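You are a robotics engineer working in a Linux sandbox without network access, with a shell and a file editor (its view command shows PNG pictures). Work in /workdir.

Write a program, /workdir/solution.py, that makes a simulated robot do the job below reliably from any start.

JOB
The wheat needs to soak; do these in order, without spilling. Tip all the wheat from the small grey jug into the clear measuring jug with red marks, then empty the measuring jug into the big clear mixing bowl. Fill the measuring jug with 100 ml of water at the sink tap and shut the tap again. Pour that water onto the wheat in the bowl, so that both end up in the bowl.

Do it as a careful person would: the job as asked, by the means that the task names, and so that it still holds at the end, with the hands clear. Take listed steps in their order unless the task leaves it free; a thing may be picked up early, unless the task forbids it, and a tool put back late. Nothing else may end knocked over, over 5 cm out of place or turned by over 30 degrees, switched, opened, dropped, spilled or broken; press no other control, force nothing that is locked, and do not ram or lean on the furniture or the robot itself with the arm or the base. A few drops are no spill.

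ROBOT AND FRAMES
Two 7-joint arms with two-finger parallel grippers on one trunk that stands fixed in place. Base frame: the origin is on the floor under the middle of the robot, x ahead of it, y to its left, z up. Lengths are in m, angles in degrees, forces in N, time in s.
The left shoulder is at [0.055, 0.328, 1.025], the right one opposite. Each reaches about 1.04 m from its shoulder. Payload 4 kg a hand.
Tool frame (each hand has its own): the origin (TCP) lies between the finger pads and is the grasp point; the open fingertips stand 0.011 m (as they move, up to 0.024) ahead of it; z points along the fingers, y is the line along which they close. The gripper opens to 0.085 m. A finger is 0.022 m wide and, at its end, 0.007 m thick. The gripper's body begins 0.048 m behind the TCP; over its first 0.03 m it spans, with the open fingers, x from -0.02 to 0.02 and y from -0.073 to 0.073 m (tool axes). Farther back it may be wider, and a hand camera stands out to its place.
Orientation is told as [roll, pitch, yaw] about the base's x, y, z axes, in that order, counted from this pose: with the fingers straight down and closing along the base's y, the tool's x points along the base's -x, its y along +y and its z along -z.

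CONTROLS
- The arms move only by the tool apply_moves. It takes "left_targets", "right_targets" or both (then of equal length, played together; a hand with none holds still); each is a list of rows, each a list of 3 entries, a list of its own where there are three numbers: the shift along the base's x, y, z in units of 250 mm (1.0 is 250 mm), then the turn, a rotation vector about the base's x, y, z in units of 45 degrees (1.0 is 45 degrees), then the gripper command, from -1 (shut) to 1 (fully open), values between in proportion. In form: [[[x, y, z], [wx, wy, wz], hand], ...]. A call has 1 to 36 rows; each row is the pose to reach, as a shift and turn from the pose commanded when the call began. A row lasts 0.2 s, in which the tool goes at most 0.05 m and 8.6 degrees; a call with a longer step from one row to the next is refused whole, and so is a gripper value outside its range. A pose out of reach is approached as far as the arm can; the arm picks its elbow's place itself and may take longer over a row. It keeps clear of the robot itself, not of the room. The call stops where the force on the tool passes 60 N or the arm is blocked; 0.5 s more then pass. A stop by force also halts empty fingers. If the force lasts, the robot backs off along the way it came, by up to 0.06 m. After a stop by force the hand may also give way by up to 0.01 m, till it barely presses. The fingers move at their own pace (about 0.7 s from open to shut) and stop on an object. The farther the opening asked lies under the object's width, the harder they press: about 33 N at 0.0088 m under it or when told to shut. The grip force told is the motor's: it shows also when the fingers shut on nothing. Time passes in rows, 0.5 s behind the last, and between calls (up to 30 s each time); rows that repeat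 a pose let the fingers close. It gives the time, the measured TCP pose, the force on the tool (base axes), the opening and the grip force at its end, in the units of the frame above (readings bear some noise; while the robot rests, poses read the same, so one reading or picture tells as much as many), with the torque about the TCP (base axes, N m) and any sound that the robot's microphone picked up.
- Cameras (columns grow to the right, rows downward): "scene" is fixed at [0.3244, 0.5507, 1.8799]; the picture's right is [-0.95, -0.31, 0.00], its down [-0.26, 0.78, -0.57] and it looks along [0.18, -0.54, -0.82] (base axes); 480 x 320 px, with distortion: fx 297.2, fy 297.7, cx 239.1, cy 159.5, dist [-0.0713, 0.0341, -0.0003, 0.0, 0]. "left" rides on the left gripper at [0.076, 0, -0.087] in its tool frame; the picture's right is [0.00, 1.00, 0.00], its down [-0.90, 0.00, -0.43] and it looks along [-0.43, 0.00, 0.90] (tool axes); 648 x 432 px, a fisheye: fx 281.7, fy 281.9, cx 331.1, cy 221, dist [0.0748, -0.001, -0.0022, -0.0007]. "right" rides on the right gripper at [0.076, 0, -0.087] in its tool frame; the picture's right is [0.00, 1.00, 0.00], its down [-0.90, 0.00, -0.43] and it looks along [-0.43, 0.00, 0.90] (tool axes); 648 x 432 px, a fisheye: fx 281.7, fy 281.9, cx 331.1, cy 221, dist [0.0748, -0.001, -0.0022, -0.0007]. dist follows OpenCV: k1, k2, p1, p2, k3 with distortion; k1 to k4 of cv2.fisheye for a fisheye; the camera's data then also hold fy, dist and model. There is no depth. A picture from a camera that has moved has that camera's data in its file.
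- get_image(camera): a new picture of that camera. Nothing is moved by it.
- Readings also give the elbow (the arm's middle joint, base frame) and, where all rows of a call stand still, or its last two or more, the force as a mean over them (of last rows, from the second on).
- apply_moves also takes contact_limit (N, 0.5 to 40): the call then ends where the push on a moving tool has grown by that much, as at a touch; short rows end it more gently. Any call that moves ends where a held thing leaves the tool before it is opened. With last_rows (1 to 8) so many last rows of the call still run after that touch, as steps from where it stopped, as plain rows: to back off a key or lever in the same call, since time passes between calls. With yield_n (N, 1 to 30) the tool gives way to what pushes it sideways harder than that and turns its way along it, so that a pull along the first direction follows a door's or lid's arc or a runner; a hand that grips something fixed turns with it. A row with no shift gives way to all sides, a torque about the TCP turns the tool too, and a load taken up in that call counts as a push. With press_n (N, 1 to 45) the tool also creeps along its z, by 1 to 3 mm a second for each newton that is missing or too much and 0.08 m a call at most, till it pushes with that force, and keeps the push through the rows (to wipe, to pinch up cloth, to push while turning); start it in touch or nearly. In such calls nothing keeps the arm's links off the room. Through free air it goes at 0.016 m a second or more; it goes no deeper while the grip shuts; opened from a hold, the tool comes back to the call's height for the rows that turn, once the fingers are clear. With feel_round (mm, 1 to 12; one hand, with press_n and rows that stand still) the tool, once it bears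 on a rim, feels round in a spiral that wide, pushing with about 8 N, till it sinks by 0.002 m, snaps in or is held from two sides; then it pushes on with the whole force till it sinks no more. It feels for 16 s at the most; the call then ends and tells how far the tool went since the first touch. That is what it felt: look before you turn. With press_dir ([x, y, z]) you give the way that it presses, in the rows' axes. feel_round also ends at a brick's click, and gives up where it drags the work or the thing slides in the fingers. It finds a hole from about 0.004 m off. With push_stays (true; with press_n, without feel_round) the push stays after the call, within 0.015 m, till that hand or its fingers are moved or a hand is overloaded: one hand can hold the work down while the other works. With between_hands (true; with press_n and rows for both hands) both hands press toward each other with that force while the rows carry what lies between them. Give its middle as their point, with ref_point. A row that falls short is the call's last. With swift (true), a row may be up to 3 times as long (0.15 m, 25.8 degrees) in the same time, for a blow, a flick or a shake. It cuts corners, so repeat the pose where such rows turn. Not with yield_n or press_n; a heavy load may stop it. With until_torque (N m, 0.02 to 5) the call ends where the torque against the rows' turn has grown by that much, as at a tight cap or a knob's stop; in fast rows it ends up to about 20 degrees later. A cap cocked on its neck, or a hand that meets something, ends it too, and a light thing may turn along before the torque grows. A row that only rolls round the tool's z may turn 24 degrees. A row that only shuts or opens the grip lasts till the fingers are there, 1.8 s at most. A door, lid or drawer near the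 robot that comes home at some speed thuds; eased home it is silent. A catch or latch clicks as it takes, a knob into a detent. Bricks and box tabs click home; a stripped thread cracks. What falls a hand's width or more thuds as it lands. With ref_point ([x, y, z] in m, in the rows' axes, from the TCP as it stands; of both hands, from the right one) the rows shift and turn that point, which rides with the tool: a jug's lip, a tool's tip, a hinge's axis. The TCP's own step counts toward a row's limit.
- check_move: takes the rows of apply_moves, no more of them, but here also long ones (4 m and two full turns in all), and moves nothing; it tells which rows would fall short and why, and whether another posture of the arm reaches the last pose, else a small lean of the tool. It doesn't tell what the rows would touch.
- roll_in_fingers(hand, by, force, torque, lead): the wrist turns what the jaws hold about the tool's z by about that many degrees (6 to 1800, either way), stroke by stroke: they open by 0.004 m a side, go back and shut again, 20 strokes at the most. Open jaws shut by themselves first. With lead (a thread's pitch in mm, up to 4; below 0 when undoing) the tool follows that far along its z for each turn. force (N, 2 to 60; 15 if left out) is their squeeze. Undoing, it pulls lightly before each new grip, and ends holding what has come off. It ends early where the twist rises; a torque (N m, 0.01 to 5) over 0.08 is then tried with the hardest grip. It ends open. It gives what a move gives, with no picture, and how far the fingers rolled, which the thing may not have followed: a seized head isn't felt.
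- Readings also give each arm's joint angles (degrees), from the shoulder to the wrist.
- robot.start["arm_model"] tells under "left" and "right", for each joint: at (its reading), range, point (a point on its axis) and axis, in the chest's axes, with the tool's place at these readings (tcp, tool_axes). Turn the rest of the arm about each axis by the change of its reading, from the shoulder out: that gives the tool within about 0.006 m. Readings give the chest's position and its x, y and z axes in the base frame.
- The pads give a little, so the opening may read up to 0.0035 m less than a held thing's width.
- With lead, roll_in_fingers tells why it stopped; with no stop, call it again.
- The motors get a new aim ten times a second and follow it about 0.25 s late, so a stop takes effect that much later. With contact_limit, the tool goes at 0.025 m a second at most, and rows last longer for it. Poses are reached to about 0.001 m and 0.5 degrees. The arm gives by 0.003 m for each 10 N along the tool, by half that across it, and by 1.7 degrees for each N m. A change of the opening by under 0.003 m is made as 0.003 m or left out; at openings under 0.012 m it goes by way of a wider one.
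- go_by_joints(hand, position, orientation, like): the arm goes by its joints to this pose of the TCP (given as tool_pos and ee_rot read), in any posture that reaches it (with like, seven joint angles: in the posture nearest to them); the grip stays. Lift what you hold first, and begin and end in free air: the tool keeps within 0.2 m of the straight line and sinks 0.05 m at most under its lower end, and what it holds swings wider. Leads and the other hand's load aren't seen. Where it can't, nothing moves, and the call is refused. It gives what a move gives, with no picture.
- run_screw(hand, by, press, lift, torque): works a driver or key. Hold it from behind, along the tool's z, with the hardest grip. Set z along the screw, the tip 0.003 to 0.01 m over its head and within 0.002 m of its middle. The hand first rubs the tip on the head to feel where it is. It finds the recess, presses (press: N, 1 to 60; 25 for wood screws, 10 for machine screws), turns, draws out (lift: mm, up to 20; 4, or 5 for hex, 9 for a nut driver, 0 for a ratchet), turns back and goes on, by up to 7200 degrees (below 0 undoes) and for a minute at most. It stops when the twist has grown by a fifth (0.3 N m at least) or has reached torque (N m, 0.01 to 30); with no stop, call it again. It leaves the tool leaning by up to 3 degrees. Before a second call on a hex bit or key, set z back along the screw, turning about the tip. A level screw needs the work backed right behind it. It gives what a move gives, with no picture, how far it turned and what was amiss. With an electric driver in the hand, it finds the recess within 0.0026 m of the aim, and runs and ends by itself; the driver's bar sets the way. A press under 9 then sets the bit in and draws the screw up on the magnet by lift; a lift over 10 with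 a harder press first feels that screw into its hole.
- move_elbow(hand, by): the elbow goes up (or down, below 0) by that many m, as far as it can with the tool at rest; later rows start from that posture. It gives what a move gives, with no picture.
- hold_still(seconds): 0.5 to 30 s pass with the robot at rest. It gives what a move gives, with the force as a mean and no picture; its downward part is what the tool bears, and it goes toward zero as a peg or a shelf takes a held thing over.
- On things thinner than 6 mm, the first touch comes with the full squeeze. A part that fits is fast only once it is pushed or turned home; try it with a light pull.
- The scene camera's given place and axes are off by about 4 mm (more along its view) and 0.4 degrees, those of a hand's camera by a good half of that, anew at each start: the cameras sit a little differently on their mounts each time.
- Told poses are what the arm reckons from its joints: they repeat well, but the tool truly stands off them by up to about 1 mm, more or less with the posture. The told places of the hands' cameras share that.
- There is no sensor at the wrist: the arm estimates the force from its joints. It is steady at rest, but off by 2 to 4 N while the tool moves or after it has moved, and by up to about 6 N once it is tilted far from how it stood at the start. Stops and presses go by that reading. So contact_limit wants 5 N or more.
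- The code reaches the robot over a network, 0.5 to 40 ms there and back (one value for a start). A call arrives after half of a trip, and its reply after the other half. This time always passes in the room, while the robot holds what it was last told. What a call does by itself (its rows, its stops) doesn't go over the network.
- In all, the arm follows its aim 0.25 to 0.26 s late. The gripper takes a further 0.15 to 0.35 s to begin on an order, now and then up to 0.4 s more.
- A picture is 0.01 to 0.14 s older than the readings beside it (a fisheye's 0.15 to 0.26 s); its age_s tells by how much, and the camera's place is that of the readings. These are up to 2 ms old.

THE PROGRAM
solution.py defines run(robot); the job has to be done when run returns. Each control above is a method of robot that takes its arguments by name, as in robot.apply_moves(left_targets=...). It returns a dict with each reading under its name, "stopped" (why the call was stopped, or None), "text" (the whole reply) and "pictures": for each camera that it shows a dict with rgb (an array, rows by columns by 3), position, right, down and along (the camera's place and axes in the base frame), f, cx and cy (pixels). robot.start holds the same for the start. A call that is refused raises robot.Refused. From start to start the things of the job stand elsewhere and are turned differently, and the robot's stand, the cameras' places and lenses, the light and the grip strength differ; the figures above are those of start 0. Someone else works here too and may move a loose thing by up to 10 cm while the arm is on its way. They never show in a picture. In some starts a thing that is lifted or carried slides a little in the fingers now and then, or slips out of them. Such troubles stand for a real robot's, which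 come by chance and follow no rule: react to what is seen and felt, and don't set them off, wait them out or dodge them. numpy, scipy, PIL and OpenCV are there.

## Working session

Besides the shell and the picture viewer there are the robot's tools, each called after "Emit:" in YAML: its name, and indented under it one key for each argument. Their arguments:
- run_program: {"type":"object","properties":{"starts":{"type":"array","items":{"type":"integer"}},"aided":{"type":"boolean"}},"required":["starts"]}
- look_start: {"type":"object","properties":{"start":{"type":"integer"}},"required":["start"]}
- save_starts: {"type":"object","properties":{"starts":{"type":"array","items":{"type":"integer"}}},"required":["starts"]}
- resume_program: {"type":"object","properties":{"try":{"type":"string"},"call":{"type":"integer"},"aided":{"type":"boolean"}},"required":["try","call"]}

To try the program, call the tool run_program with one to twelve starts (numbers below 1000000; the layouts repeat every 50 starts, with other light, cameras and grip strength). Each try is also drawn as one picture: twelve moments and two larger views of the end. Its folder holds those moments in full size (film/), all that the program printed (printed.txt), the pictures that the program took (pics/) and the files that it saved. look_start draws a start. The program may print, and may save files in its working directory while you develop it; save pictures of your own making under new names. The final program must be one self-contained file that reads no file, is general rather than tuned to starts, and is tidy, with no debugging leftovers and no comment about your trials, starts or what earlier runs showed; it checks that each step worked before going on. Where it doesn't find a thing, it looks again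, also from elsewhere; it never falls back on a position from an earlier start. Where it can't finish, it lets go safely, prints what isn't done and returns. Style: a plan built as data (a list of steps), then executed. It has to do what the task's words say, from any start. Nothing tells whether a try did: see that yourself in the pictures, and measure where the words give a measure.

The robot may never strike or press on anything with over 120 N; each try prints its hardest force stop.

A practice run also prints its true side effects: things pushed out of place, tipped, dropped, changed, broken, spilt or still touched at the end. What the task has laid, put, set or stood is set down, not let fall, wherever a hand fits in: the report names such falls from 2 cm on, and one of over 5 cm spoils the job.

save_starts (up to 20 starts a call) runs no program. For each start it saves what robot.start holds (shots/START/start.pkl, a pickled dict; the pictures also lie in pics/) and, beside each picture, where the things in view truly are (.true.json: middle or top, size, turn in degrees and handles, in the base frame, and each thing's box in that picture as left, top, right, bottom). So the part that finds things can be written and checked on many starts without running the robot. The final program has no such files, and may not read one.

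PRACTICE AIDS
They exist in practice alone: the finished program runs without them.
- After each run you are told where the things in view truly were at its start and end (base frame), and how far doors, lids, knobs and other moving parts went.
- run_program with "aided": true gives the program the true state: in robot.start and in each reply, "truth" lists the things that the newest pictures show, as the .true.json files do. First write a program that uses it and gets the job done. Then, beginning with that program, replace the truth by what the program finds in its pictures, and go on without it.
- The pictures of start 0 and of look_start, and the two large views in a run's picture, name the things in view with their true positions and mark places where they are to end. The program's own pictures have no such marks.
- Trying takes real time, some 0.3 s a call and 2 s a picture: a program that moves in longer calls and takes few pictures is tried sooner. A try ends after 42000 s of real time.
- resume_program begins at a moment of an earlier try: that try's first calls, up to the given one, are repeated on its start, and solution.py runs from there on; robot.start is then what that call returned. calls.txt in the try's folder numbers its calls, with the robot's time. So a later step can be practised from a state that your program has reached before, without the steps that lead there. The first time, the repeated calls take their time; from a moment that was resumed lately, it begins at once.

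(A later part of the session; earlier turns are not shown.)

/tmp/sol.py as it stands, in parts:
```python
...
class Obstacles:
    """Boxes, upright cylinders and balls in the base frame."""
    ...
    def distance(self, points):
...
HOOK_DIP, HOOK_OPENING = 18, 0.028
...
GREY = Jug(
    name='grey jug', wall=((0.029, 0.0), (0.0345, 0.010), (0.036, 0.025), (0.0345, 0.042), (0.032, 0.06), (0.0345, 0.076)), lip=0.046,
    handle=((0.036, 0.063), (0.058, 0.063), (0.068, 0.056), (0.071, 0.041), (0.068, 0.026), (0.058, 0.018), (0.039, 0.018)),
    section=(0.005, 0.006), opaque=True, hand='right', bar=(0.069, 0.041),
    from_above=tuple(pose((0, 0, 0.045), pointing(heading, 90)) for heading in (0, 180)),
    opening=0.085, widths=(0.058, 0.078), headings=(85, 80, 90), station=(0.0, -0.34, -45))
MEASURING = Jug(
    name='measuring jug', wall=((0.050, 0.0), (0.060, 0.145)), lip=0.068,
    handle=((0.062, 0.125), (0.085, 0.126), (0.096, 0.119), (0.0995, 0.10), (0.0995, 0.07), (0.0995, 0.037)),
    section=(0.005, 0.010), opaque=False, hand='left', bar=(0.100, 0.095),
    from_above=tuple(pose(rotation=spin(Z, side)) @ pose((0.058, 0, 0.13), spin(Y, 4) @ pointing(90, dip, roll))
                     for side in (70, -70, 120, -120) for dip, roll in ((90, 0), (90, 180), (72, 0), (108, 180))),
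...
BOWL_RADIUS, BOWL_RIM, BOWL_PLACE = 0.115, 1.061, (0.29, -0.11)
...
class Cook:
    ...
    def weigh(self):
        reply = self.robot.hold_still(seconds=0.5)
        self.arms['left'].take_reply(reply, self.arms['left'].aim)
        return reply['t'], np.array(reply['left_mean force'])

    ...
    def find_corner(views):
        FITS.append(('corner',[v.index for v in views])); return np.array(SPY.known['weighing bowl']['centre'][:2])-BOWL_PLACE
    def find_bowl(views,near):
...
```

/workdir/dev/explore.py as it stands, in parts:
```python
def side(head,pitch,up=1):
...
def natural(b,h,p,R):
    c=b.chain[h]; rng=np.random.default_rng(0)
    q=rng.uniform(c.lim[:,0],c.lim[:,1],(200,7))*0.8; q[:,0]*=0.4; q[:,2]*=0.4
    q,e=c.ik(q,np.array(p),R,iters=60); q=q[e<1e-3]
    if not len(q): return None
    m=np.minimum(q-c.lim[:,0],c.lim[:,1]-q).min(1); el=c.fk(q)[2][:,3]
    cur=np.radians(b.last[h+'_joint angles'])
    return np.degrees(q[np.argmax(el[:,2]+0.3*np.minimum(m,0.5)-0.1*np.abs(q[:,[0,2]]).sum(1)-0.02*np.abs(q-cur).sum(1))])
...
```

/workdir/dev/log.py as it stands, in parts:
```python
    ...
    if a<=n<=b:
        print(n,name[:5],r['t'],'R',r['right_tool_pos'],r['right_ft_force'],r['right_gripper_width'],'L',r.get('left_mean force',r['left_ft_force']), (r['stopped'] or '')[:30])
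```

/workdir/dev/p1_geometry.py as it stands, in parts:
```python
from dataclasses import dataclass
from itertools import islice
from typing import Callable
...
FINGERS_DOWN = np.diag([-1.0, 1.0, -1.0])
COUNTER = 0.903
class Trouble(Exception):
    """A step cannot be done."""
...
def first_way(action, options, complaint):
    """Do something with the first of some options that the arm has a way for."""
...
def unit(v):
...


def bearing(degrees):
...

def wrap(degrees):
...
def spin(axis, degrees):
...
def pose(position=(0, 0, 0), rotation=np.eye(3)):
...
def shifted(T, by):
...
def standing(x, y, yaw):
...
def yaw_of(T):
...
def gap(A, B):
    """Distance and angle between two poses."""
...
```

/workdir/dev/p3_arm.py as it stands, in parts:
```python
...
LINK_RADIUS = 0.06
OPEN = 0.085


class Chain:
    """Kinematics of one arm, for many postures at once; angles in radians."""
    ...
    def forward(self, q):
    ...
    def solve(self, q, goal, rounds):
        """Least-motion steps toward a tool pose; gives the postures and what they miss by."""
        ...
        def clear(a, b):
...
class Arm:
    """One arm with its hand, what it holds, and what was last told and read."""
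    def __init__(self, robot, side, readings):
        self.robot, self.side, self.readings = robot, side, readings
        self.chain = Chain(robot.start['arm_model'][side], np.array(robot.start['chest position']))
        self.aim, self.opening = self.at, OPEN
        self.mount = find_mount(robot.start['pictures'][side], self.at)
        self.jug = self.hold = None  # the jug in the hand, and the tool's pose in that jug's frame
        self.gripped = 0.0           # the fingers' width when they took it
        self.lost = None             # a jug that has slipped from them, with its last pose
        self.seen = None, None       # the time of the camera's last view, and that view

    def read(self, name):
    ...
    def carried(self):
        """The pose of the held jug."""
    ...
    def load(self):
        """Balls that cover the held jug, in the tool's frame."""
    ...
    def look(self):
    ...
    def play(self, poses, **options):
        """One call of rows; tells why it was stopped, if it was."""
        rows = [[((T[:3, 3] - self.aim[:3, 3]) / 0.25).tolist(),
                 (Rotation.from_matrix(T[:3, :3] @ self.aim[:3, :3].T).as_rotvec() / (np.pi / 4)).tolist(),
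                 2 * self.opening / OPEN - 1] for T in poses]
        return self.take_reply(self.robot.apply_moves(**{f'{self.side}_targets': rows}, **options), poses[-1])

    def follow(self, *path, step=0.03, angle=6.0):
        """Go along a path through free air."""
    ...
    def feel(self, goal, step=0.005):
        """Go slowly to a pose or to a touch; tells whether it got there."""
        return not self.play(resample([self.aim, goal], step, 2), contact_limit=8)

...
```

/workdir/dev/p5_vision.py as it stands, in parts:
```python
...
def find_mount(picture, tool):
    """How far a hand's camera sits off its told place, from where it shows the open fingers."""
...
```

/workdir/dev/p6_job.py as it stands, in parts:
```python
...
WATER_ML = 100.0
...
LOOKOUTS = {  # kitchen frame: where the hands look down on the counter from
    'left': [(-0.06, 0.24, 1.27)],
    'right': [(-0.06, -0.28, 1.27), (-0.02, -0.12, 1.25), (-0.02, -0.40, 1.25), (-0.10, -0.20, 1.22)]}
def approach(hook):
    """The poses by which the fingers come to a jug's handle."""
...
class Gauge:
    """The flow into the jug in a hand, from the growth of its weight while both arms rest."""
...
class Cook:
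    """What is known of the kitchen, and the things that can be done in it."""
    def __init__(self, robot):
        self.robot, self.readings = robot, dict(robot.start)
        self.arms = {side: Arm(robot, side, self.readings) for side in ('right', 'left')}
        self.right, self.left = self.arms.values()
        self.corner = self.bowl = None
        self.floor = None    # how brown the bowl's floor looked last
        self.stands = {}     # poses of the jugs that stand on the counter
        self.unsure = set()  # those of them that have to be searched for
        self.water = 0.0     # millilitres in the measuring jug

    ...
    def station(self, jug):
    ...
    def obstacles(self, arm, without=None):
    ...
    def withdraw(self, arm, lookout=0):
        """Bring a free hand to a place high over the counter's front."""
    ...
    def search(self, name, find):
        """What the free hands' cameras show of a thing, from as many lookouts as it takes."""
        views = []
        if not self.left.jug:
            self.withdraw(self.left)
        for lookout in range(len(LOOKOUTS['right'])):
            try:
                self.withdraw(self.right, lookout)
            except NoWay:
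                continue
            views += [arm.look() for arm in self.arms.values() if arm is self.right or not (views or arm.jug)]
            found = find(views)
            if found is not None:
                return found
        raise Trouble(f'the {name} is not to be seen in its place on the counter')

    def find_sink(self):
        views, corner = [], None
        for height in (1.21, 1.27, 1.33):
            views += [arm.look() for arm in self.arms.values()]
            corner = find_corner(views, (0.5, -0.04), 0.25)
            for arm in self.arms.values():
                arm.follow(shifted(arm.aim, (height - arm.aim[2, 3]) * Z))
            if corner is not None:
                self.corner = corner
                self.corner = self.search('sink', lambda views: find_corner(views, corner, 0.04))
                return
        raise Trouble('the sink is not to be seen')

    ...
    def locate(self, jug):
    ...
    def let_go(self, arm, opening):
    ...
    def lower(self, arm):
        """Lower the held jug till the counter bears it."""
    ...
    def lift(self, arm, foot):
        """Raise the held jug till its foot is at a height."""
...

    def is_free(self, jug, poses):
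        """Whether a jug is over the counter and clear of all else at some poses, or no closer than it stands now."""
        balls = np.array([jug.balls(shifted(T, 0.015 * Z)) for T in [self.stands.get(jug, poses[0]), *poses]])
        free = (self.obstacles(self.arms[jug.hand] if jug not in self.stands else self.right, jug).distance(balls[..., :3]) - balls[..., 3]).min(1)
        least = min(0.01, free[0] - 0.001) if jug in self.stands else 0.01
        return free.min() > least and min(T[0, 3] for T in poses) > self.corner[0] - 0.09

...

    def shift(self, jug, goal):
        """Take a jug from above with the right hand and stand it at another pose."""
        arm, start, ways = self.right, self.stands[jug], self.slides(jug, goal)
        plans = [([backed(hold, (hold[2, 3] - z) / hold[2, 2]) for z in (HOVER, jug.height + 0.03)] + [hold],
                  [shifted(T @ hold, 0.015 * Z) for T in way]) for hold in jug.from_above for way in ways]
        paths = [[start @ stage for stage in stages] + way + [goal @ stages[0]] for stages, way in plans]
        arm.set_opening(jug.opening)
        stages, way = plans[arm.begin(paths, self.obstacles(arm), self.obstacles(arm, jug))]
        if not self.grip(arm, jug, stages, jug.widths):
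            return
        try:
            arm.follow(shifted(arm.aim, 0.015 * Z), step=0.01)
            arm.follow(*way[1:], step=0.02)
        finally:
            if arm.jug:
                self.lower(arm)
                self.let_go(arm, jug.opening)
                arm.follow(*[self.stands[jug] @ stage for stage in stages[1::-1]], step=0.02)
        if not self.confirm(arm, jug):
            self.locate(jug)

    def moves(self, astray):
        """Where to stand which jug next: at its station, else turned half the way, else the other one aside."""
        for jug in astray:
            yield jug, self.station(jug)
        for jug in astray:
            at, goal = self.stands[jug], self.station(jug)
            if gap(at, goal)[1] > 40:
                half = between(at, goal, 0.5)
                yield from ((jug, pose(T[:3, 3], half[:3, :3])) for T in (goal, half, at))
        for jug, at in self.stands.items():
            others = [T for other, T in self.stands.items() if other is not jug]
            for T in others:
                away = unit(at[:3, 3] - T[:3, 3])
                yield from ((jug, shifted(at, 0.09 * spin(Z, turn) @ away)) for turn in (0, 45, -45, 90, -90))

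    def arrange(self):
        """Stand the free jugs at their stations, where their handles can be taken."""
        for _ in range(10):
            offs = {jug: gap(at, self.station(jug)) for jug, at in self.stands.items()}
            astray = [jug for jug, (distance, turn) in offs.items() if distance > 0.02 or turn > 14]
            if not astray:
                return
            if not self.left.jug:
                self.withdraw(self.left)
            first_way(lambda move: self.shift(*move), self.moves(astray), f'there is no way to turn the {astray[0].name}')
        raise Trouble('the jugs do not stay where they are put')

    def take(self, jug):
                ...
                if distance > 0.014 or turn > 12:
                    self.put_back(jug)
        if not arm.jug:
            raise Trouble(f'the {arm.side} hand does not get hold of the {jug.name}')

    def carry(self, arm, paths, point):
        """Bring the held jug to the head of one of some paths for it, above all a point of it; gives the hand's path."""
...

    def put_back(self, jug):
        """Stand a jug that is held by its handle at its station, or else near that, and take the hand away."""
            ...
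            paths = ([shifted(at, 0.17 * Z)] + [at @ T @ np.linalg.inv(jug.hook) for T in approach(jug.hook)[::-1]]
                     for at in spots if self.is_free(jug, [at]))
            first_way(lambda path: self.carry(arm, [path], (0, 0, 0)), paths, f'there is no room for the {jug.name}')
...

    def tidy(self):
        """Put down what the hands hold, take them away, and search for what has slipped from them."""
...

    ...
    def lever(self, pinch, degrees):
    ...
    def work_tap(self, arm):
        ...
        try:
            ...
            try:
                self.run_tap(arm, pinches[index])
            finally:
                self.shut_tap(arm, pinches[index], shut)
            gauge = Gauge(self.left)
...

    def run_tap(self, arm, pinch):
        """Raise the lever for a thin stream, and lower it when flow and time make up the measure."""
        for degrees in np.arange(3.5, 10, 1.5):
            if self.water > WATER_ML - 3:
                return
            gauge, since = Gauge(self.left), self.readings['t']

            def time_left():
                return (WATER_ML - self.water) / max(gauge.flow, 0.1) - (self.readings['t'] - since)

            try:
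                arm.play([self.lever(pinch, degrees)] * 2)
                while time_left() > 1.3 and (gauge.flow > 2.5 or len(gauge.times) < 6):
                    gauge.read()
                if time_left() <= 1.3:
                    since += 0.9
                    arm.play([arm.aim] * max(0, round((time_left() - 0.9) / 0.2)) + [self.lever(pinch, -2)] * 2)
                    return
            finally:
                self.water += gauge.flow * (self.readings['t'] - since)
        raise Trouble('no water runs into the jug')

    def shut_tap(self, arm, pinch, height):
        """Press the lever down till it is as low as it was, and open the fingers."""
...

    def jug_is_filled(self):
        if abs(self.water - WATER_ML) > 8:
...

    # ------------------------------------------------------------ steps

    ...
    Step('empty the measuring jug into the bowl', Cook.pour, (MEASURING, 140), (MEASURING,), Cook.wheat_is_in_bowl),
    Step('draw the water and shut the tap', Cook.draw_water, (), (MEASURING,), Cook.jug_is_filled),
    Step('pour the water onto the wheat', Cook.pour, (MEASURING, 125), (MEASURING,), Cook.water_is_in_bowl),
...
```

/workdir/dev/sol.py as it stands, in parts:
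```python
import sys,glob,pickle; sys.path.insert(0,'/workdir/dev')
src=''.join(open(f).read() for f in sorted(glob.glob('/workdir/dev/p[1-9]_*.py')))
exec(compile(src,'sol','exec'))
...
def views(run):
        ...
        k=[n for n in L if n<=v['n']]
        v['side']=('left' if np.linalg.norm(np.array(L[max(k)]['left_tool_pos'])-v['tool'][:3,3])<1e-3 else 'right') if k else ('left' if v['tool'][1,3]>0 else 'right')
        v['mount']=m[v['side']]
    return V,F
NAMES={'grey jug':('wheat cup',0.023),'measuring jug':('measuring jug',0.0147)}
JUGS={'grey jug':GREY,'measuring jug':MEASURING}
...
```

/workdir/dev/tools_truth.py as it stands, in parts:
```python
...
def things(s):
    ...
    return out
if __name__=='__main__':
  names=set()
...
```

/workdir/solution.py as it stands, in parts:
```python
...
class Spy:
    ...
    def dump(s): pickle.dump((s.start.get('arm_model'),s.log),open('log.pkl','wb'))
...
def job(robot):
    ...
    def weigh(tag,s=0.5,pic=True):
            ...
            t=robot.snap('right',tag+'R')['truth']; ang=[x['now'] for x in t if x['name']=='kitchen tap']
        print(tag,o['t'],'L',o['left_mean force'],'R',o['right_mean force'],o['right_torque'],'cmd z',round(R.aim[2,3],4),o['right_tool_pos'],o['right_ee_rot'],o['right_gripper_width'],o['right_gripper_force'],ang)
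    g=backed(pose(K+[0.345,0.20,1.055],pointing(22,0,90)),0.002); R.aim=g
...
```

```bash
cd /workdir; python - <<'E'
p='dev/p6_job.py'; s=open(p).read()
def rep(a,b,new):
    global s
    i=s.index(a); j=s.index(b,i); s=s[:i]+new+s[j:]
rep('    def run_tap(','    def shut_tap(','''    def run_tap(self, arm, pinch):
        """Raise the lever till a thin stream runs, and lower it when flow and time make up the measure."""
        for degrees in np.arange(3.5, 10, 1.5):
            gauge, opened, before = Gauge(self.left), self.readings['t'], self.water
            arm.play([self.lever(pinch, degrees)] * 2)
            gauge.read(5)
            while True:
                gauge.read()
                flow = gauge.flow
                self.water = before + flow * (self.readings['t'] - opened)
                if flow < 2.5:
                    break
                rows = max(0, round((WATER_ML - self.water) / flow / ROW_TIME))
                if rows < 7:
                    self.water += rows * ROW_TIME * flow
                    arm.play([arm.aim] * rows + [self.lever(pinch, -2)] * 2)
                    return
        raise Trouble('no water runs into the jug')

''')
rep('    def jug_is_filled(','    # ------------------------------------------------------------ steps','')
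s=s.replace('''            try:
                self.run_tap(arm, pinches[index])
''','''            try:
                if self.water < WATER_ML - 3:
                    self.run_tap(arm, pinches[index])
''')
s=s.replace("(), (MEASURING,), Cook.jug_is_filled),","(), (MEASURING,)),")
rep('    def is_free(','    def shift(','''    def room(self, arm, jug, poses):
        """For some poses of a jug: how clear of all else it stands there, and of the counter's edges."""
        balls = np.array([jug.balls(shifted(T, 0.015 * Z)) for T in poses])
        free = (self.obstacles(arm, jug).distance(balls[..., :3]) - balls[..., 3]).min(1)
        x, y = (np.array(poses)[:, :2, 3] - self.corner).T
        return np.min([free, x + 0.06, y + 0.45, 0.02 - y], axis=0)

    def slides(self, jug, goal):
        """Clear ways over the counter from where a jug stands to a pose: the short way round, and maybe the long one."""
        start, share = self.stands[jug], np.linspace(0, 1, 13)
        early, late = np.minimum(2 * share, 1), np.maximum(2 * share - 1, 0)
        least = min(0.01, self.room(self.right, jug, [start])[0] - 0.001)
        by, ways = wrap(yaw_of(goal) - yaw_of(start)), []
        for turn in [by] + [by - 360 * np.sign(by)] * int(abs(by) > 110):
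            for bulge, (moved, turned_by) in product((0, 0.05, -0.05, 0.1, -0.1), ((share, share), (early, late), (late, early))):
                spots = start[:2, 3] + np.outer(moved, goal[:2, 3] - start[:2, 3]) + np.outer(np.sin(np.pi * moved), (bulge, 0))
                way = [standing(*spot, yaw_of(start) + turn * t) for spot, t in zip(spots, turned_by)]
                if self.room(self.right, jug, way).min() > least:
                    ways.append(way)
                    break
        return ways

''')
s=s.replace("for at in spots if self.is_free(jug, [at]))","for at, room in zip(spots, self.room(arm, jug, spots)) if room > 0.01)")
rep('        for jug, at in self.stands.items():\n            others','    def arrange(','''        for (jug, at), (_, other) in permutations(self.stands.items(), 2):
            away = unit(at[:3, 3] - other[:3, 3])
            yield from ((jug, shifted(at, 0.09 * spin(Z, turn) @ away)) for turn in (0, 45, -45, 90, -90))

''')
s=s.replace('''                    self.put_back(jug)
        if not arm.jug:''','''                    self.unhook(arm)
        if not arm.jug:''')
rep('    def put_back(','    def tidy(','''    def unhook(self, arm):
        """Take the fingers out of a standing jug's handle, and see that it stands."""
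        jug = arm.jug
        self.let_go(arm, HOOK_OPENING)
        arm.follow(*approach(arm.aim)[1::-1], step=0.015)
        if not self.confirm(arm, jug):
            self.locate(jug)

    def put_back(self, jug):
        """Stand a jug that is held by its handle at its station, or else near that."""
        arm = self.arms[jug.hand]
        if abs(arm.carried[2, 3] - COUNTER) > 0.02:
            self.lift(arm, COUNTER + 0.17)
            spots = [shifted(self.station(jug), aside * Y) for aside in (0, 0.05, -0.05, 0.1, -0.1)]
            paths = [[shifted(at, 0.17 * Z)] + [at @ T @ np.linalg.inv(jug.hook) for T in approach(jug.hook)[::-1]]
                     for at, room in zip(spots, self.room(arm, jug, spots)) if room > 0.01]
            first_way(lambda path: self.carry(arm, [path], (0, 0, 0)), paths, f'there is no room for the {jug.name}')
            self.lower(arm)
        self.unhook(arm)

''')
rep('        views = []\n        if not self.left.jug:','            found = find(views)','''        views = []
        if not self.left.jug:
            self.withdraw(self.left)
            views.append(self.left.look())
        for lookout in range(len(LOOKOUTS['right'])):
            try:
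                self.withdraw(self.right, lookout)
            except NoWay:
                continue
            views.append(self.right.look())
''')
s=s.replace('''                self.corner = corner
''','''                self.corner = corner
                self.withdraw(self.right)
''')
open(p,'w').write(s)
p='dev/p1_geometry.py'; s=open(p).read()
s=s.replace('from itertools import islice','from itertools import permutations, product'); open(p,'w').write(s)
p='dev/p3_arm.py'; s=open(p).read()
s=s.replace('OPEN = 0.085\n','OPEN = 0.085\nROW_TIME = 0.2\n')
s=s.replace('''        self.mount = find_mount(robot.start['pictures'][side], self.at)
''','''        picture = robot.start['pictures'][side]
        self.mount = find_mount(picture, self.at)
        self.seen = readings['t'], View(picture, self.at, OPEN, self.mount)  # the camera's last view, with its time
''').replace('''        self.seen = None, None       # the time of the camera's last view, and that view
''','')
open(p,'w').write(s)
E
cat > dev/harness.py <<'E'


# ======================= dev harness =======================
import pickle,traceback,sys,time
class Spy:
    def __init__(s,r): s.r=r; s.start=r.start; s.Refused=r.Refused; s.log=[]; s.last=dict(r.start); s.n=0; s.truth=r.start.get('truth')
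    def __getattr__(s,name):
        f=getattr(s.r,name)
        def call(**kw):
            out=f(**kw); s.n+=1
            if name=='get_image': s.truth=out.get('truth')
            else:
                keep={k:v for k,v in out.items() if k not in('pictures','truth','text')}
                s.log.append((s.n,name,kw,None,keep)); s.last.update(keep)
                extra=[l for l in out['text'].split('\n') if not l.startswith(('t:','left_','right_','chest','left joints','right joints'))]
                if extra: print(f'  [{s.n} t={out["t"]}]',' | '.join(extra)[:300])
            return out
        return call
SPY=None; VIEWS=[]; FITS=[]
_View=View
class View(_View):
    def __init__(s,picture,tool=None,opening=None,mount=(0,0,0)):
        super().__init__(picture,tool,opening,mount)
        if tool is None: return
        s.index=len(VIEWS); s.truth=SPY.truth
        who=[f.f_code.co_name for f,_ in traceback.walk_stack(None)][:5]
        ok,j=cv2.imencode('.png',picture['rgb'])
        VIEWS.append(dict(pic={k:v for k,v in picture.items() if k!='rgb'},png=j,tool=tool,opening=opening,mount=mount,truth=SPY.truth,who=who,n=SPY.n,t=SPY.last['t'],tag='scale' if 'look_into_bowl' in who else ''))
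NAMES={'grey jug':('wheat cup',0.023),'measuring jug':('measuring jug',0.0147)}
def _true(views,name):
    t=[t for v in views for t in v.truth or [] if t['name']==name]
    return t[-1] if t else None
def true_pose(jug,views):
    n,o=NAMES[jug.name]; t=_true(views,n)
    if t is None: return None
    c=np.array(t['centre'])-o*bearing(t['yaw']); return standing(c[0],c[1],t['yaw'])
def _err(A,B): return None if A is None or B is None else '%.0fmm/%.0fd'%(gap(A,B)[0]*1000,gap(A,B)[1])
LIKES=[]
_likeness=likeness
def likeness(*a):
    r=_likeness(*a); LIKES.append(round(float(r),2)); return r
def _wrap(name,report):
    f=globals()[name]
    def g(*a):
        LIKES.clear(); r=f(*a); vs=[v for x in a for v in (x if isinstance(x,list) else [x]) if isinstance(v,View)]
        FITS.append((name,[v.index for v in vs],[x.name if isinstance(x,Jug) else x for x in a if not isinstance(x,(list,View))],r,list(LIKES)))
        print('   ',name,[v.index for v in vs],'t',SPY.last['t'],'NONE' if r is None else '',report(r,vs,*a),LIKES or ''); return r
    globals()[name]=g
def _xy(r,vs,off):
    t=_true(vs,'weighing bowl'); return None if r is None else (r if t is None else ((r+off-np.array(t['centre'][:2]))*1000).round())
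_wrap('find_corner',lambda r,vs,*a:_xy(r,vs,BOWL_PLACE))
_wrap('find_bowl',lambda r,vs,*a:_xy(r,vs,(0,0)))
_wrap('find_jug',lambda r,vs,j,*a:f'{j.name} err {_err(r,true_pose(j,vs))}')
_wrap('confirm_jug',lambda r,vs,j,v,near:f'{j.name} err {_err(r,true_pose(j,vs))} prior {_err(near,true_pose(j,vs) if SPY.truth else r)}')
_wrap('find_hold',lambda r,vs,j,*a:f'{j.name} off {_err(r,j.hook)}')
_brown=brownness
def brownness(*a):
    r=_brown(*a); FITS.append(('brown',[a[0].index],a[1:],r,[])); print('    brown',a[0].index,np.percentile(r,[10,50,90]).round(2),'>.35:',round(np.mean(r>0.35),2)); return r
def _traced(cls,name):
    f=getattr(cls,name)
    def g(self,*a,**k):
        try: return f(self,*a,**k)
        finally:
            arm=self if cls is Arm else a[0]
            print(f'   {name} {arm.side} n={SPY.n} t={SPY.last["t"]} q={arm.read("joint angles").round().astype(int).tolist()} w={arm.width} z={arm.at[2,3]:.4f} F={arm.read("ft_force").tolist()}')
    setattr(cls,name,g)
for c,n in ((Arm,'begin'),(Cook,'grip'),(Cook,'lower'),(Cook,'run_tap'),(Cook,'shut_tap')): _traced(c,n)
_read=Gauge.read
def read(self,count=1):
    _read(self,count)
    if count==1 and len(self.times)==6 and SPY.truth is not None:
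        t=SPY.r.get_image(camera='right').get('truth'); SPY.n+=1; print('    lever',[x.get('now') for x in t if x['name']=='kitchen tap'])
    if count>1 or len(self.times)%4==0: print('    flow',len(self.times),round(self.flow,2))
Gauge.read=read
_run=run
def run(robot):
    global SPY
    np.set_printoptions(precision=3,suppress=True,linewidth=200)
    SPY=Spy(robot)
    try: _run(SPY)
    except Exception: print(traceback.format_exc())
    finally:
        pickle.dump((None,SPY.log),open('log.pkl','wb')); pickle.dump((VIEWS,FITS),open('views.pkl','wb')); print('\n'*3000)
E
cat > dev/build.sh <<'E'
#!/bin/sh
# build.sh final | seen
cd /workdir; cat dev/p[1-9]_*.py > /tmp/sol.py
case $1 in seen) cat dev/harness.py >> /tmp/sol.py;; esac
python -m py_compile /tmp/sol.py && cp /tmp/sol.py solution.py
E
cat > dev/fake.py <<'E'
"""kinematics-only stand-in robot, for testing the planning offline: fake.py [-v] [-m] [-s] N..  (-m: a mover, -s: slides; seeds by N)"""
import sys,pickle,io,contextlib,glob,time
sys.path.insert(0,'/workdir/dev')
from tools_truth import things
src=''.join(open(f).read() for f in sorted(glob.glob('/workdir/dev/p[1-9]_*.py')))
G={'__name__':'__main__'}; exec(compile(src,'sol','exec'),G); globals().update({k:v for k,v in G.items() if not k.startswith('__')})
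class Fake:
    class Refused(Exception): pass
    def __init__(s,n,mover=False,slides=False):
        s.rng=np.random.default_rng(n); n%=50; s.notes=[]
        s.start=pickle.load(open(f'/workdir/shots/{n}/start.pkl','rb')); s.T=things(n); s.t=0
        s.C={k:Chain(s.start['arm_model'][k],np.array(s.start['chest position'])) for k in ('left','right')}
        s.q={k:np.radians(s.start[k+'_joint angles']) for k in s.C}; s.aim={k:s.fk(k) for k in s.C}; s.w={k:0.085 for k in s.C}
        s.P={}
        for j,(nm,o) in {GREY:('wheat cup',0.023),MEASURING:('measuring jug',0.0147)}.items():
            t=s.T[nm]; c=np.array(t['centre'])-o*bearing(t['yaw']); s.P[j]=standing(c[0],c[1],t['yaw'])
        s.bowl=np.array(s.T['weighing bowl']['centre'][:2]); s.held={}; s.water=0; s.flow=0; s.swung=0; s.pinched=False
        s.move_at=s.rng.choice([1,3,4,6,7,9]) if mover else -1; s.confirms=0; s.slides=slides
    def fk(s,k): return s.C[k].forward(s.q[k][None])[0][0]
    def confirm(s,j,v,near):
        s.confirms+=1
        if s.confirms==s.move_at and j not in [h[0] for h in s.held.values()]:
            c=s.bowl-BOWL_PLACE; o=[k for k in s.P if k is not j][0]
            for _ in range(200):
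                T=shifted(s.P[j],s.rng.uniform(0.06,0.1)*bearing(s.rng.uniform(0,360))); b=j.balls(shifted(T,0.015*Z)); x,y=T[:2,3]-c
                if x>-0.088+j.wall[0][0] and -0.46<y<0.0 and (Obstacles(c,[(*s.bowl,BOWL_RADIUS,COUNTER,BOWL_RIM)],o.balls(s.P[o])).distance(b[:,:3])-b[:,3]).min()>0.008:
                    s.P[j]=T; s.notes.append(f'moved {j.name} at {s.confirms} to {x:.3f},{y:.3f},{yaw_of(T):.0f}'); break
        T=standing(*s.P[j][:2,3],yaw_of(s.P[j])); return T if gap(T,near)[0]<0.025 else None
    def hold(s,j,v,tool):
        k=j.hand
        if s.slides and s.P[j][2,3]>0.95 and s.rng.random()<0.3 and not getattr(s,'slid'+k,0):
            setattr(s,'slid'+k,1); a=s.rng.choice([-1,1])*s.rng.uniform(10,21); d=s.rng.uniform(-0.012,0.012,3)*(1,0,0.6)
            s.held[k]=(j,pose(d,spin(Y,a))@s.held[k][1]); s.notes.append(f'slid {j.name} {a:.0f} t={s.t:.0f}')
        return np.linalg.inv(s.held[k][1])
    def reply(s,stopped=None):
        o=dict(stopped=stopped,t=s.t,text='')
        for k in s.C:
            T=s.fk(k); o[k+'_tool_pos']=T[:3,3]; o[k+'_ee_rot']=Rotation.from_matrix(T[:3,:3]@FINGERS_DOWN).as_euler('xyz',True)
            o[k+'_joint angles']=np.degrees(s.q[k]); o[k+'_gripper_width']=s.w[k]; o[k+'_mean force']=o[k+'_ft_force']=[0,0,-s.water*0.00981]
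            if k in s.held: s.P[s.held[k][0]]=T@s.held[k][1]
        return o
    def apply_moves(s,**kw):
        k='left' if 'left_targets' in kw else 'right'; A=s.aim[k]; prev=A; assert 1<=len(kw[k+'_targets'])<=36; stopped=None
        for p,w,g in kw[k+'_targets']:
            T=pose(A[:3,3]+np.array(p)*0.25,Rotation.from_rotvec(np.array(w)*np.pi/4).as_matrix()@A[:3,:3]); d,a=gap(prev,T); assert d<=0.05 and a<=8.6,(d,a); prev=T
            s.q[k]=s.C[k].solve(s.q[k][None],T,6)[0][0]; s.t+=0.2; s.water+=0.2*s.flow
            if k=='right' and s.pinched: s.flow=6 if T[2,3]>1.057 else 0
            if 'contact_limit' in kw and k in s.held and (T@s.held[k][1])[2,3]<COUNTER: stopped='touch'; break
        s.aim[k]=s.fk(k) if stopped else T; s.t+=0.5; s.water+=0.5*s.flow
        if g>-0.99:
            s.w[k]=(g+1)/2*0.085; s.pinched&=k=='left'
            if k in s.held: j=s.held.pop(k)[0]; s.P[j]=standing(*s.P[j][:2,3],yaw_of(s.P[j]))
        elif k=='right' and T[2,3]>1.045 and k not in s.held: s.pinched=True; s.w[k]=0.0087
        elif k not in s.held:
            j=min([j for j in s.P if j not in [h[0] for h in s.held.values()]],key=lambda j:np.linalg.norm(s.P[j][:2,3]-T[:2,3])); s.held[k]=(j,np.linalg.inv(T)@s.P[j]); s.w[k]=0.071 if s.w[k]>0.08 else 0.01
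        return s.reply(stopped)
    def go_by_joints(s,hand,position,orientation,like):
        s.swung+=np.abs(np.radians(like)-s.q[hand]).max(); s.q[hand]=np.radians(like); s.aim[hand]=s.fk(hand); s.t+=2.8; return s.reply()
    def hold_still(s,seconds): s.t+=seconds+0.5; s.water+=(seconds+0.5)*s.flow; return s.reply()
    def get_image(s,camera): return dict(pictures={camera:None})
def trial(n,verbose=False,mover=False,slides=False):
    f=Fake(n,mover,slides); looks=[]
    def brown(v,m,r):
        if r<0.03: return np.zeros(5)
        looks.append(1); return np.full(5,0.2*len(looks))
    G.update(View=lambda *a,**k:None,find_mount=lambda *a:np.zeros(3),find_corner=lambda *a:f.bowl-BOWL_PLACE,find_bowl=lambda *a:f.bowl,find_jug=lambda j,v,c:f.P[j],confirm_jug=f.confirm,find_hold=f.hold,brownness=brown)
    log=[]; old=Arm.begin; oldshift=Cook.shift; shifts=[]
    def begin(self,*a,**k):
        who=' '.join(sys._getframe(i).f_code.co_name for i in (1,2,3))
        try: r=old(self,*a,**k)
        except NoWay: log.append(f'{self.side[0]} {who} NOWAY'); raise
        log.append(f'{self.side[0]} {who} {r} {np.degrees(self.joints).round().astype(int).tolist()}'); return r
    def shift(self,jug,goal):
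        log.append(f'shift {jug.name} {(self.stands[jug][:2,3]-self.corner).round(3)} {yaw_of(self.stands[jug]):.0f} -> {(goal[:2,3]-self.corner).round(3)} {yaw_of(goal):.0f}'); oldshift(self,jug,goal); shifts.append(1)
    Arm.begin=begin; Cook.shift=shift; out=io.StringIO(); t0=time.time()
    try:
        with contextlib.redirect_stdout(out): G['run'](f)
        bad=[l for l in out.getvalue().splitlines() if not l.startswith('done')]; res=bad or 'ok'
    except Exception as e:
        import traceback; res=f'FAIL {traceback.format_exc()} after {out.getvalue().splitlines()[-1:]} {log[-1:]}'
    Arm.begin=old; Cook.shift=oldshift
    print(n,res,'t',round(f.t),'shifts',len(shifts),'noway',sum('NOWAY' in l for l in log),'swing',round(f.swung,1),'water',round(f.water),'cpu',round(time.time()-t0),*f.notes,flush=True)
    if verbose: print('\n'.join(log))
if __name__=='__main__':
    a=sys.argv[1:]
    for n in a:
        if n[0]!='-': trial(int(n),'-v' in a,'-m' in a,'-s' in a)
E
export OMP_NUM_THREADS=1; python dev/fake.py -v 0 2>&1 | cut -c1-200
```

```text
0 ok t 318 shifts 2 noway 0 swing 33.2 water 100 cpu 7
r begin go withdraw 0 [3, -20, -9, 93, 6, 67, -13]
l begin go withdraw 0 [-5, -20, -17, 93, 3, 67, -13]
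shift measuring jug [ 0.012 -0.058] -51 -> [ 0.018 -0.158] 40
r begin shift shift 12 [33, 17, -7, 78, 4, 82, -121]
shift grey jug [ 0.007 -0.374] 120 -> [-0.005 -0.335] -45
r begin shift shift 3 [-6, 14, -2, 81, 0, 85, -56]
r begin go withdraw 2 [-5, -20, -7, 94, -8, 67, 8]
l begin take carry_out 0 [12, 15, -17, 129, 33, -37, -15]
r begin take carry_out 0 [-58, 36, 3, 121, 108, -88, -21]
r begin set_out first_way 1 [-19, 39, -4, 86, 103, -87, -55]
r begin set_out first_way 0 [-43, 22, 7, 119, 98, -87, -39]
r begin go grey_is_empty 0 [0, -10, -1, 112, 0, 53, -1]
r begin go withdraw 2 [4, -20, -3, 94, -3, 66, 4]
l begin set_out first_way 1 [58, 31, 49, 88, 5, 0, -29]
r begin go look_into_bowl 0 [10, 5, -4, 114, -14, 16, 18]
r begin go withdraw 2 [-5, -20, -7, 94, -8, 67, 8]
l begin set_out first_way 2 [-13, 16, 24, 125, 65, -53, -42]
r begin work_tap draw_water 1 [41, 52, -8, 87, -29, -56, -66]
r begin go withdraw 0 [3, -20, -9, 93, 6, 67, -13]
l begin set_out first_way 1 [58, 31, 49, 89, 15, 0, -39]
r begin go look_into_bowl 0 [8, 6, -7, 114, -13, 16, 17]
r begin go withdraw 2 [9, -20, 0, 94, 0, 66, 1]
l begin set_out first_way 0 [31, 13, 0, 109, 54, -22, -46]
l begin go withdraw 1 [12, -20, -2, 94, 2, 66, -4]
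```

```bash
cd /workdir; export OMP_NUM_THREADS=1; (python dev/fake.py $(seq 0 24) > /tmp/f1.txt 2>&1 &  python dev/fake.py $(seq 25 49) > /tmp/f2.txt 2>&1; wait); cat /tmp/f1.txt /tmp/f2.txt | cut -c1-260
```

```text
0 ok t 318 shifts 2 noway 0 swing 33.2 water 100 cpu 7
1 ok t 323 shifts 2 noway 0 swing 34.9 water 100 cpu 11
2 ok t 309 shifts 2 noway 1 swing 31.2 water 100 cpu 6
3 ok t 309 shifts 2 noway 0 swing 29.9 water 100 cpu 7
4 ok t 308 shifts 2 noway 0 swing 30.6 water 100 cpu 7
5 ok t 312 shifts 2 noway 0 swing 31.5 water 100 cpu 7
6 ok t 312 shifts 2 noway 0 swing 29.9 water 100 cpu 9
7 ok t 313 shifts 2 noway 0 swing 33.3 water 100 cpu 7
8 ok t 312 shifts 2 noway 0 swing 32.6 water 100 cpu 9
9 ok t 318 shifts 2 noway 0 swing 33.1 water 100 cpu 7
10 ok t 318 shifts 2 noway 0 swing 34.2 water 100 cpu 9
11 ok t 307 shifts 2 noway 0 swing 30.8 water 100 cpu 7
12 ok t 329 shifts 2 noway 1 swing 33.3 water 100 cpu 7
13 ok t 309 shifts 2 noway 0 swing 31.3 water 100 cpu 7
14 ok t 311 shifts 2 noway 0 swing 32.5 water 100 cpu 7
15 ok t 329 shifts 2 noway 0 swing 35.5 water 100 cpu 8
16 ok t 279 shifts 1 noway 0 swing 31.1 water 100 cpu 6
17 ok t 314 shifts 2 noway 0 swing 33.3 water 100 cpu 7
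18 ok t 304 shifts 2 noway 0 swing 28.7 water 100 cpu 9
19 ok t 322 shifts 2 noway 1 swing 33.2 water 100 cpu 10
20 ok t 307 shifts 2 noway 0 swing 32.3 water 100 cpu 7
21 ok t 314 shifts 2 noway 0 swing 30.1 water 100 cpu 7
22 ok t 317 shifts 2 noway 1 swing 31.0 water 100 cpu 10
23 ok t 311 shifts 2 noway 0 swing 32.1 water 100 cpu 7
24 ok t 308 shifts 2 noway 0 swing 32.1 water 100 cpu 6
25 ok t 312 shifts 2 noway 0 swing 33.1 water 100 cpu 8
26 ok t 311 shifts 2 noway 0 swing 31.6 water 100 cpu 7
27 ok t 284 shifts 1 noway 0 swing 31.2 water 100 cpu 7
28 ok t 372 shifts 4 noway 9 swing 35.9 water 100 cpu 13
29 ok t 324 shifts 2 noway 0 swing 34.0 water 100 cpu 9
30 ok t 317 shifts 2 noway 0 swing 29.7 water 100 cpu 8
31 ok t 318 shifts 2 noway 1 swing 33.8 water 100 cpu 9
32 ok t 328 shifts 2 noway 0 swing 35.0 water 100 cpu 8
33 ok t 321 shifts 2 noway 0 swing 32.1 water 100 cpu 9
34 ok t 316 shifts 2 noway 0 swing 32.3 water 100 cpu 7
35 ok t 309 shifts 2 noway 0 swing 31.2 water 100 cpu 6
36 ok t 303 shifts 2 noway 0 swing 29.9 water 100 cpu 6
37 ok t 359 shifts 4 noway 9 swing 34.3 water 100 cpu 12
38 ok t 315 shifts 2 noway 0 swing 31.1 water 100 cpu 9
39 ok t 309 shifts 2 noway 1 swing 32.5 water 100 cpu 6
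40 ok t 307 shifts 2 noway 0 swing 32.3 water 100 cpu 8
41 ok t 308 shifts 2 noway 0 swing 32.9 water 100 cpu 7
42 ok t 363 shifts 4 noway 6 swing 33.4 water 100 cpu 13
43 ok t 308 shifts 2 noway 0 swing 31.6 water 100 cpu 7
44 ok t 317 shifts 2 noway 0 swing 31.4 water 100 cpu 10
45 ok t 316 shifts 2 noway 0 swing 32.6 water 100 cpu 9
46 ok t 307 shifts 2 noway 0 swing 30.6 water 100 cpu 6
47 ok t 313 shifts 2 noway 0 swing 32.0 water 100 cpu 6
48 ok t 321 shifts 2 noway 0 swing 34.7 water 100 cpu 11
49 ok t 315 shifts 2 noway 0 swing 31.1 water 100 cpu 9
```

```bash
cd /workdir; export OMP_NUM_THREADS=1; dev/build.sh seen; nohup python dev/fake.py -m -s $(seq 100 199) > /tmp/f3.txt 2>&1 &
```

```text
(no output)
```

Emit:
run_program:
  starts: [0,1,6,30]
  aided: true

```text
start 0: the program ran to its end; ended at 294 s after 148 calls; force stops 0; side effects: wheat cup tipped; picture: runs/016_start0/film.png
truly, at the start (base frame, m): wheat cup middle [0.465, -0.344, 0.941], turned 120.0 degrees; measuring jug middle [0.491, -0.059, 0.975], turned -51.0 degrees; weighing bowl middle [0.76, -0.1, 0.996], turned -90.0 degrees; dishwasher start button middle [0.382, -0.4, 0.771], slid to -0.0 (shut 0.0, open 0.002); kettle switch middle [0.704, -0.261, 0.941], turned to 0.0 degrees (shut 0.0, open 14.0); dishwasher program dial middle [0.373, -0.15, 0.777], turned to 0.0 degrees (shut 0.0, open 240.0); tare button middle [0.664, -0.145, 0.926], slid to -0.0 (shut 0.0, open 0.003); kettle lid middle [0.779, -0.342, 1.118], turned to -0.0 degrees (shut 0.0, open 82.0); kettle middle [0.752, -0.348, 1.017], turned -165.0 degrees
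truly, at the end (base frame, m): wheat cup middle [0.547, -0.26, 0.932], turned 3.0 degrees; measuring jug middle [0.499, -0.143, 0.975], turned 38.0 degrees; weighing bowl middle [0.76, -0.1, 0.996], turned -90.0 degrees; tare button middle [0.664, -0.145, 0.926], slid to -0.0 (shut 0.0, open 0.003); kettle switch middle [0.704, -0.261, 0.941], turned to 0.0 degrees (shut 0.0, open 14.0); right lower cupboard flap middle [0.639, 0.353, 1.636], turned to 0.0 degrees (shut 0.0, open 85.0); dishwasher program dial middle [0.373, -0.15, 0.777], turned to 0.0 degrees (shut 0.0, open 240.0); kettle lid middle [0.779, -0.342, 1.118], turned to -0.0 degrees (shut 0.0, open 82.0)
truly, parts that move: dishwasher start button slides from 0 (shut) to 2 (open) mm: -0 at the start, -0 to -0 on the way, -0 at the end; kettle switch turns from 0 (shut) to 14 (open) degrees: 0 at the start, 0 to 0 on the way, 0 at the end; dishwasher program dial turns from 0 (shut) to 240 (open) degrees: 0 at the start, 0 to 0 on the way, 0 at the end; tare button slides from 0 (shut) to 3 (open) mm: -0 at the start, -0 to -0 on the way, -0 at the end; kettle lid turns from 0 (shut) to 82 (open) degrees: -0 at the start, -0 to -0 on the way, -0 at the end; right lower cupboard flap turns from 0 (shut) to 85 (open) degrees: 0 at the start, 0 to 0 on the way, 0 at the end; toaster lever slides from 0 (shut) to 70 (open) mm: -0 at the start, -0 to -0 on the way, -0 at the end; washer lid turns from 0 (shut) to 95 (open) degrees: -0 at the start, -0 to -0 on the way, -0 at the end

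start 1: the program ran to its end; ended at 380 s after 171 calls; force stops 0; side effects: none; picture: runs/016_start1/film.png
truly, at the start (base frame, m): wheat cup middle [0.466, -0.421, 0.941], turned 116.0 degrees; measuring jug middle [0.462, -0.088, 0.975], turned -171.0 degrees; weighing bowl middle [0.71, -0.15, 0.996], turned -90.0 degrees; kettle switch middle [0.654, -0.311, 0.941], turned to 0.0 degrees (shut 0.0, open 14.0); tare button middle [0.614, -0.195, 0.926], slid to -0.0 (shut 0.0, open 0.003); kettle lid middle [0.729, -0.392, 1.118], turned to -0.0 degrees (shut 0.0, open 82.0); kettle middle [0.702, -0.398, 1.017], turned -165.0 degrees; dishwasher start button middle [0.332, -0.45, 0.771], slid to -0.0 (shut 0.0, open 0.002); dishwasher program dial middle [0.323, -0.2, 0.777], turned to 0.0 degrees (shut 0.0, open 240.0); kettle base middle [0.732, -0.39, 0.914], turned -165.0 degrees; dishwasher power button middle [0.332, -0.1, 0.771], slid to -0.0 (shut 0.0, open 0.002); kitchen scale middle [0.699, -0.152, 0.917], turned -82.0 degrees; kitchen tap spout middle [0.775, 0.205, 1.009], turned to -0.0 degrees (shut -15.0, open 55.0); lunch plate middle [0.63, 0.36, 0.768], turned -111.0 degrees
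truly, at the end (base frame, m): wheat cup middle [0.427, -0.391, 0.941], turned -47.0 degrees; measuring jug middle [0.443, -0.185, 0.975], turned 38.0 degrees; weighing bowl middle [0.71, -0.15, 0.996], turned -90.0 degrees; kettle lid middle [0.729, -0.392, 1.118], turned to -0.0 degrees (shut 0.0, open 82.0); postcard middle [0.585, -0.135, 1.6], turned -90.0 degrees; kettle switch middle [0.654, -0.311, 0.941], turned to 0.0 degrees (shut 0.0, open 14.0); right lower cupboard flap middle [0.589, 0.303, 1.636], turned to 0.0 degrees (shut 0.0, open 85.0); tare button middle [0.614, -0.195, 0.926], slid to -0.0 (shut 0.0, open 0.003)
truly, parts that move: kettle switch turns from 0 (shut) to 14 (open) degrees: 0 at the start, 0 to 0 on the way, 0 at the end; tare button slides from 0 (shut) to 3 (open) mm: -0 at the start, -0 to -0 on the way, -0 at the end; kettle lid turns from 0 (shut) to 82 (open) degrees: -0 at the start, -0 to -0 on the way, -0 at the end; dishwasher start button slides from 0 (shut) to 2 (open) mm: -0 at the start, -0 to -0 on the way, -0 at the end; dishwasher program dial turns from 0 (shut) to 240 (open) degrees: 0 at the start, 0 to 0 on the way, 0 at the end; dishwasher power button slides from 0 (shut) to 2 (open) mm: -0 at the start, -0 to -0 on the way, -0 at the end; kitchen tap spout turns from -15 (shut) to 55 (open) degrees: -0 at the start, -0.1 to 0.1 on the way, 0.1 at the end; right lower cupboard flap turns from 0 (shut) to 85 (open) degrees: 0 at the start, 0 to 0 on the way, 0 at the end

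start 6: the program ran to its end; ended at 357 s after 176 calls; force stops 0; side effects: wheat cup tipped; picture: runs/016_start6/film.png
truly, at the start (base frame, m): wheat cup middle [0.592, -0.344, 0.941], turned 49.0 degrees; measuring jug middle [0.563, -0.137, 0.975], turned -129.0 degrees; weighing bowl middle [0.86, -0.1, 0.996], turned -90.0 degrees; dishwasher start button middle [0.482, -0.4, 0.771], slid to -0.0 (shut 0.0, open 0.002); dishwasher program dial middle [0.473, -0.15, 0.777], turned to 0.0 degrees (shut 0.0, open 240.0)
truly, at the end (base frame, m): wheat cup middle [0.661, -0.277, 0.932], turned -18.0 degrees; measuring jug middle [0.603, -0.137, 0.975], turned 35.0 degrees; weighing bowl middle [0.86, -0.1, 0.996], turned -90.0 degrees; tare button middle [0.764, -0.145, 0.926], slid to -0.0 (shut 0.0, open 0.003); kettle switch middle [0.804, -0.261, 0.941], turned to 0.0 degrees (shut 0.0, open 14.0); right lower cupboard flap middle [0.739, 0.353, 1.636], turned to 0.0 degrees (shut 0.0, open 85.0); dishwasher program dial middle [0.473, -0.15, 0.777], turned to 0.0 degrees (shut 0.0, open 240.0); kettle lid middle [0.879, -0.342, 1.118], turned to -0.0 degrees (shut 0.0, open 82.0)
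truly, parts that move: dishwasher start button slides from 0 (shut) to 2 (open) mm: -0 at the start, -0 to -0 on the way, -0 at the end; dishwasher program dial turns from 0 (shut) to 240 (open) degrees: 0 at the start, 0 to 0 on the way, 0 at the end; kettle lid turns from 0 (shut) to 82 (open) degrees: -0 at the start, -0 to -0 on the way, -0 at the end; kettle switch turns from 0 (shut) to 14 (open) degrees: 0 at the start, 0 to 0 on the way, 0 at the end; tare button slides from 0 (shut) to 3 (open) mm: -0 at the start, -0 to -0 on the way, -0 at the end; right lower cupboard flap turns from 0 (shut) to 85 (open) degrees: 0 at the start, 0 to 0 on the way, 0 at the end; washer lid turns from 0 (shut) to 95 (open) degrees: -0 at the start, -0 to -0 on the way, -0 at the end; washer power button slides from 0 (shut) to 3 (open) mm: -0 at the start, -0 to -0 on the way, -0 at the end

start 30: the program ran to its end; ended at 294 s after 146 calls; force stops 0; side effects: wheat cup tipped; picture: runs/016_start30/film.png
truly, at the start (base frame, m): wheat cup middle [0.536, -0.392, 0.941], turned 132.0 degrees; measuring jug middle [0.536, -0.028, 0.975], turned -106.0 degrees; weighing bowl middle [0.86, -0.1, 0.996], turned -90.0 degrees; dishwasher start button middle [0.482, -0.4, 0.771], slid to -0.0 (shut 0.0, open 0.002); dishwasher program dial middle [0.473, -0.15, 0.777], turned to 0.0 degrees (shut 0.0, open 240.0)
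truly, at the end (base frame, m): wheat cup middle [0.677, -0.283, 0.932], turned -14.0 degrees; measuring jug middle [0.603, -0.134, 0.975], turned 38.0 degrees; weighing bowl middle [0.86, -0.1, 0.996], turned -90.0 degrees; tare button middle [0.764, -0.145, 0.926], slid to -0.0 (shut 0.0, open 0.003); kettle switch middle [0.804, -0.261, 0.941], turned to 0.0 degrees (shut 0.0, open 14.0); right lower cupboard flap middle [0.739, 0.353, 1.636], turned to 0.0 degrees (shut 0.0, open 85.0); dishwasher program dial middle [0.473, -0.15, 0.777], turned to 0.0 degrees (shut 0.0, open 240.0); kettle lid middle [0.879, -0.342, 1.118], turned to -0.0 degrees (shut 0.0, open 82.0)
truly, parts that move: dishwasher start button slides from 0 (shut) to 2 (open) mm: -0 at the start, -0 to -0 on the way, -0 at the end; dishwasher program dial turns from 0 (shut) to 240 (open) degrees: 0 at the start, 0 to 0 on the way, 0 at the end; kettle lid turns from 0 (shut) to 82 (open) degrees: -0 at the start, -0 to -0 on the way, -0 at the end; kettle switch turns from 0 (shut) to 14 (open) degrees: 0 at the start, 0 to 0 on the way, 0 at the end; tare button slides from 0 (shut) to 3 (open) mm: -0 at the start, -0 to -0 on the way, -0 at the end; right lower cupboard flap turns from 0 (shut) to 85 (open) degrees: 0 at the start, 0 to 0 on the way, 0 at the end; toaster lever slides from 0 (shut) to 70 (open) mm: -0 at the start, -0 to -0 on the way, -0 at the end; washer lid turns from 0 (shut) to 95 (open) degrees: -0 at the start, -0 to -0 on the way, -0 at the end
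```

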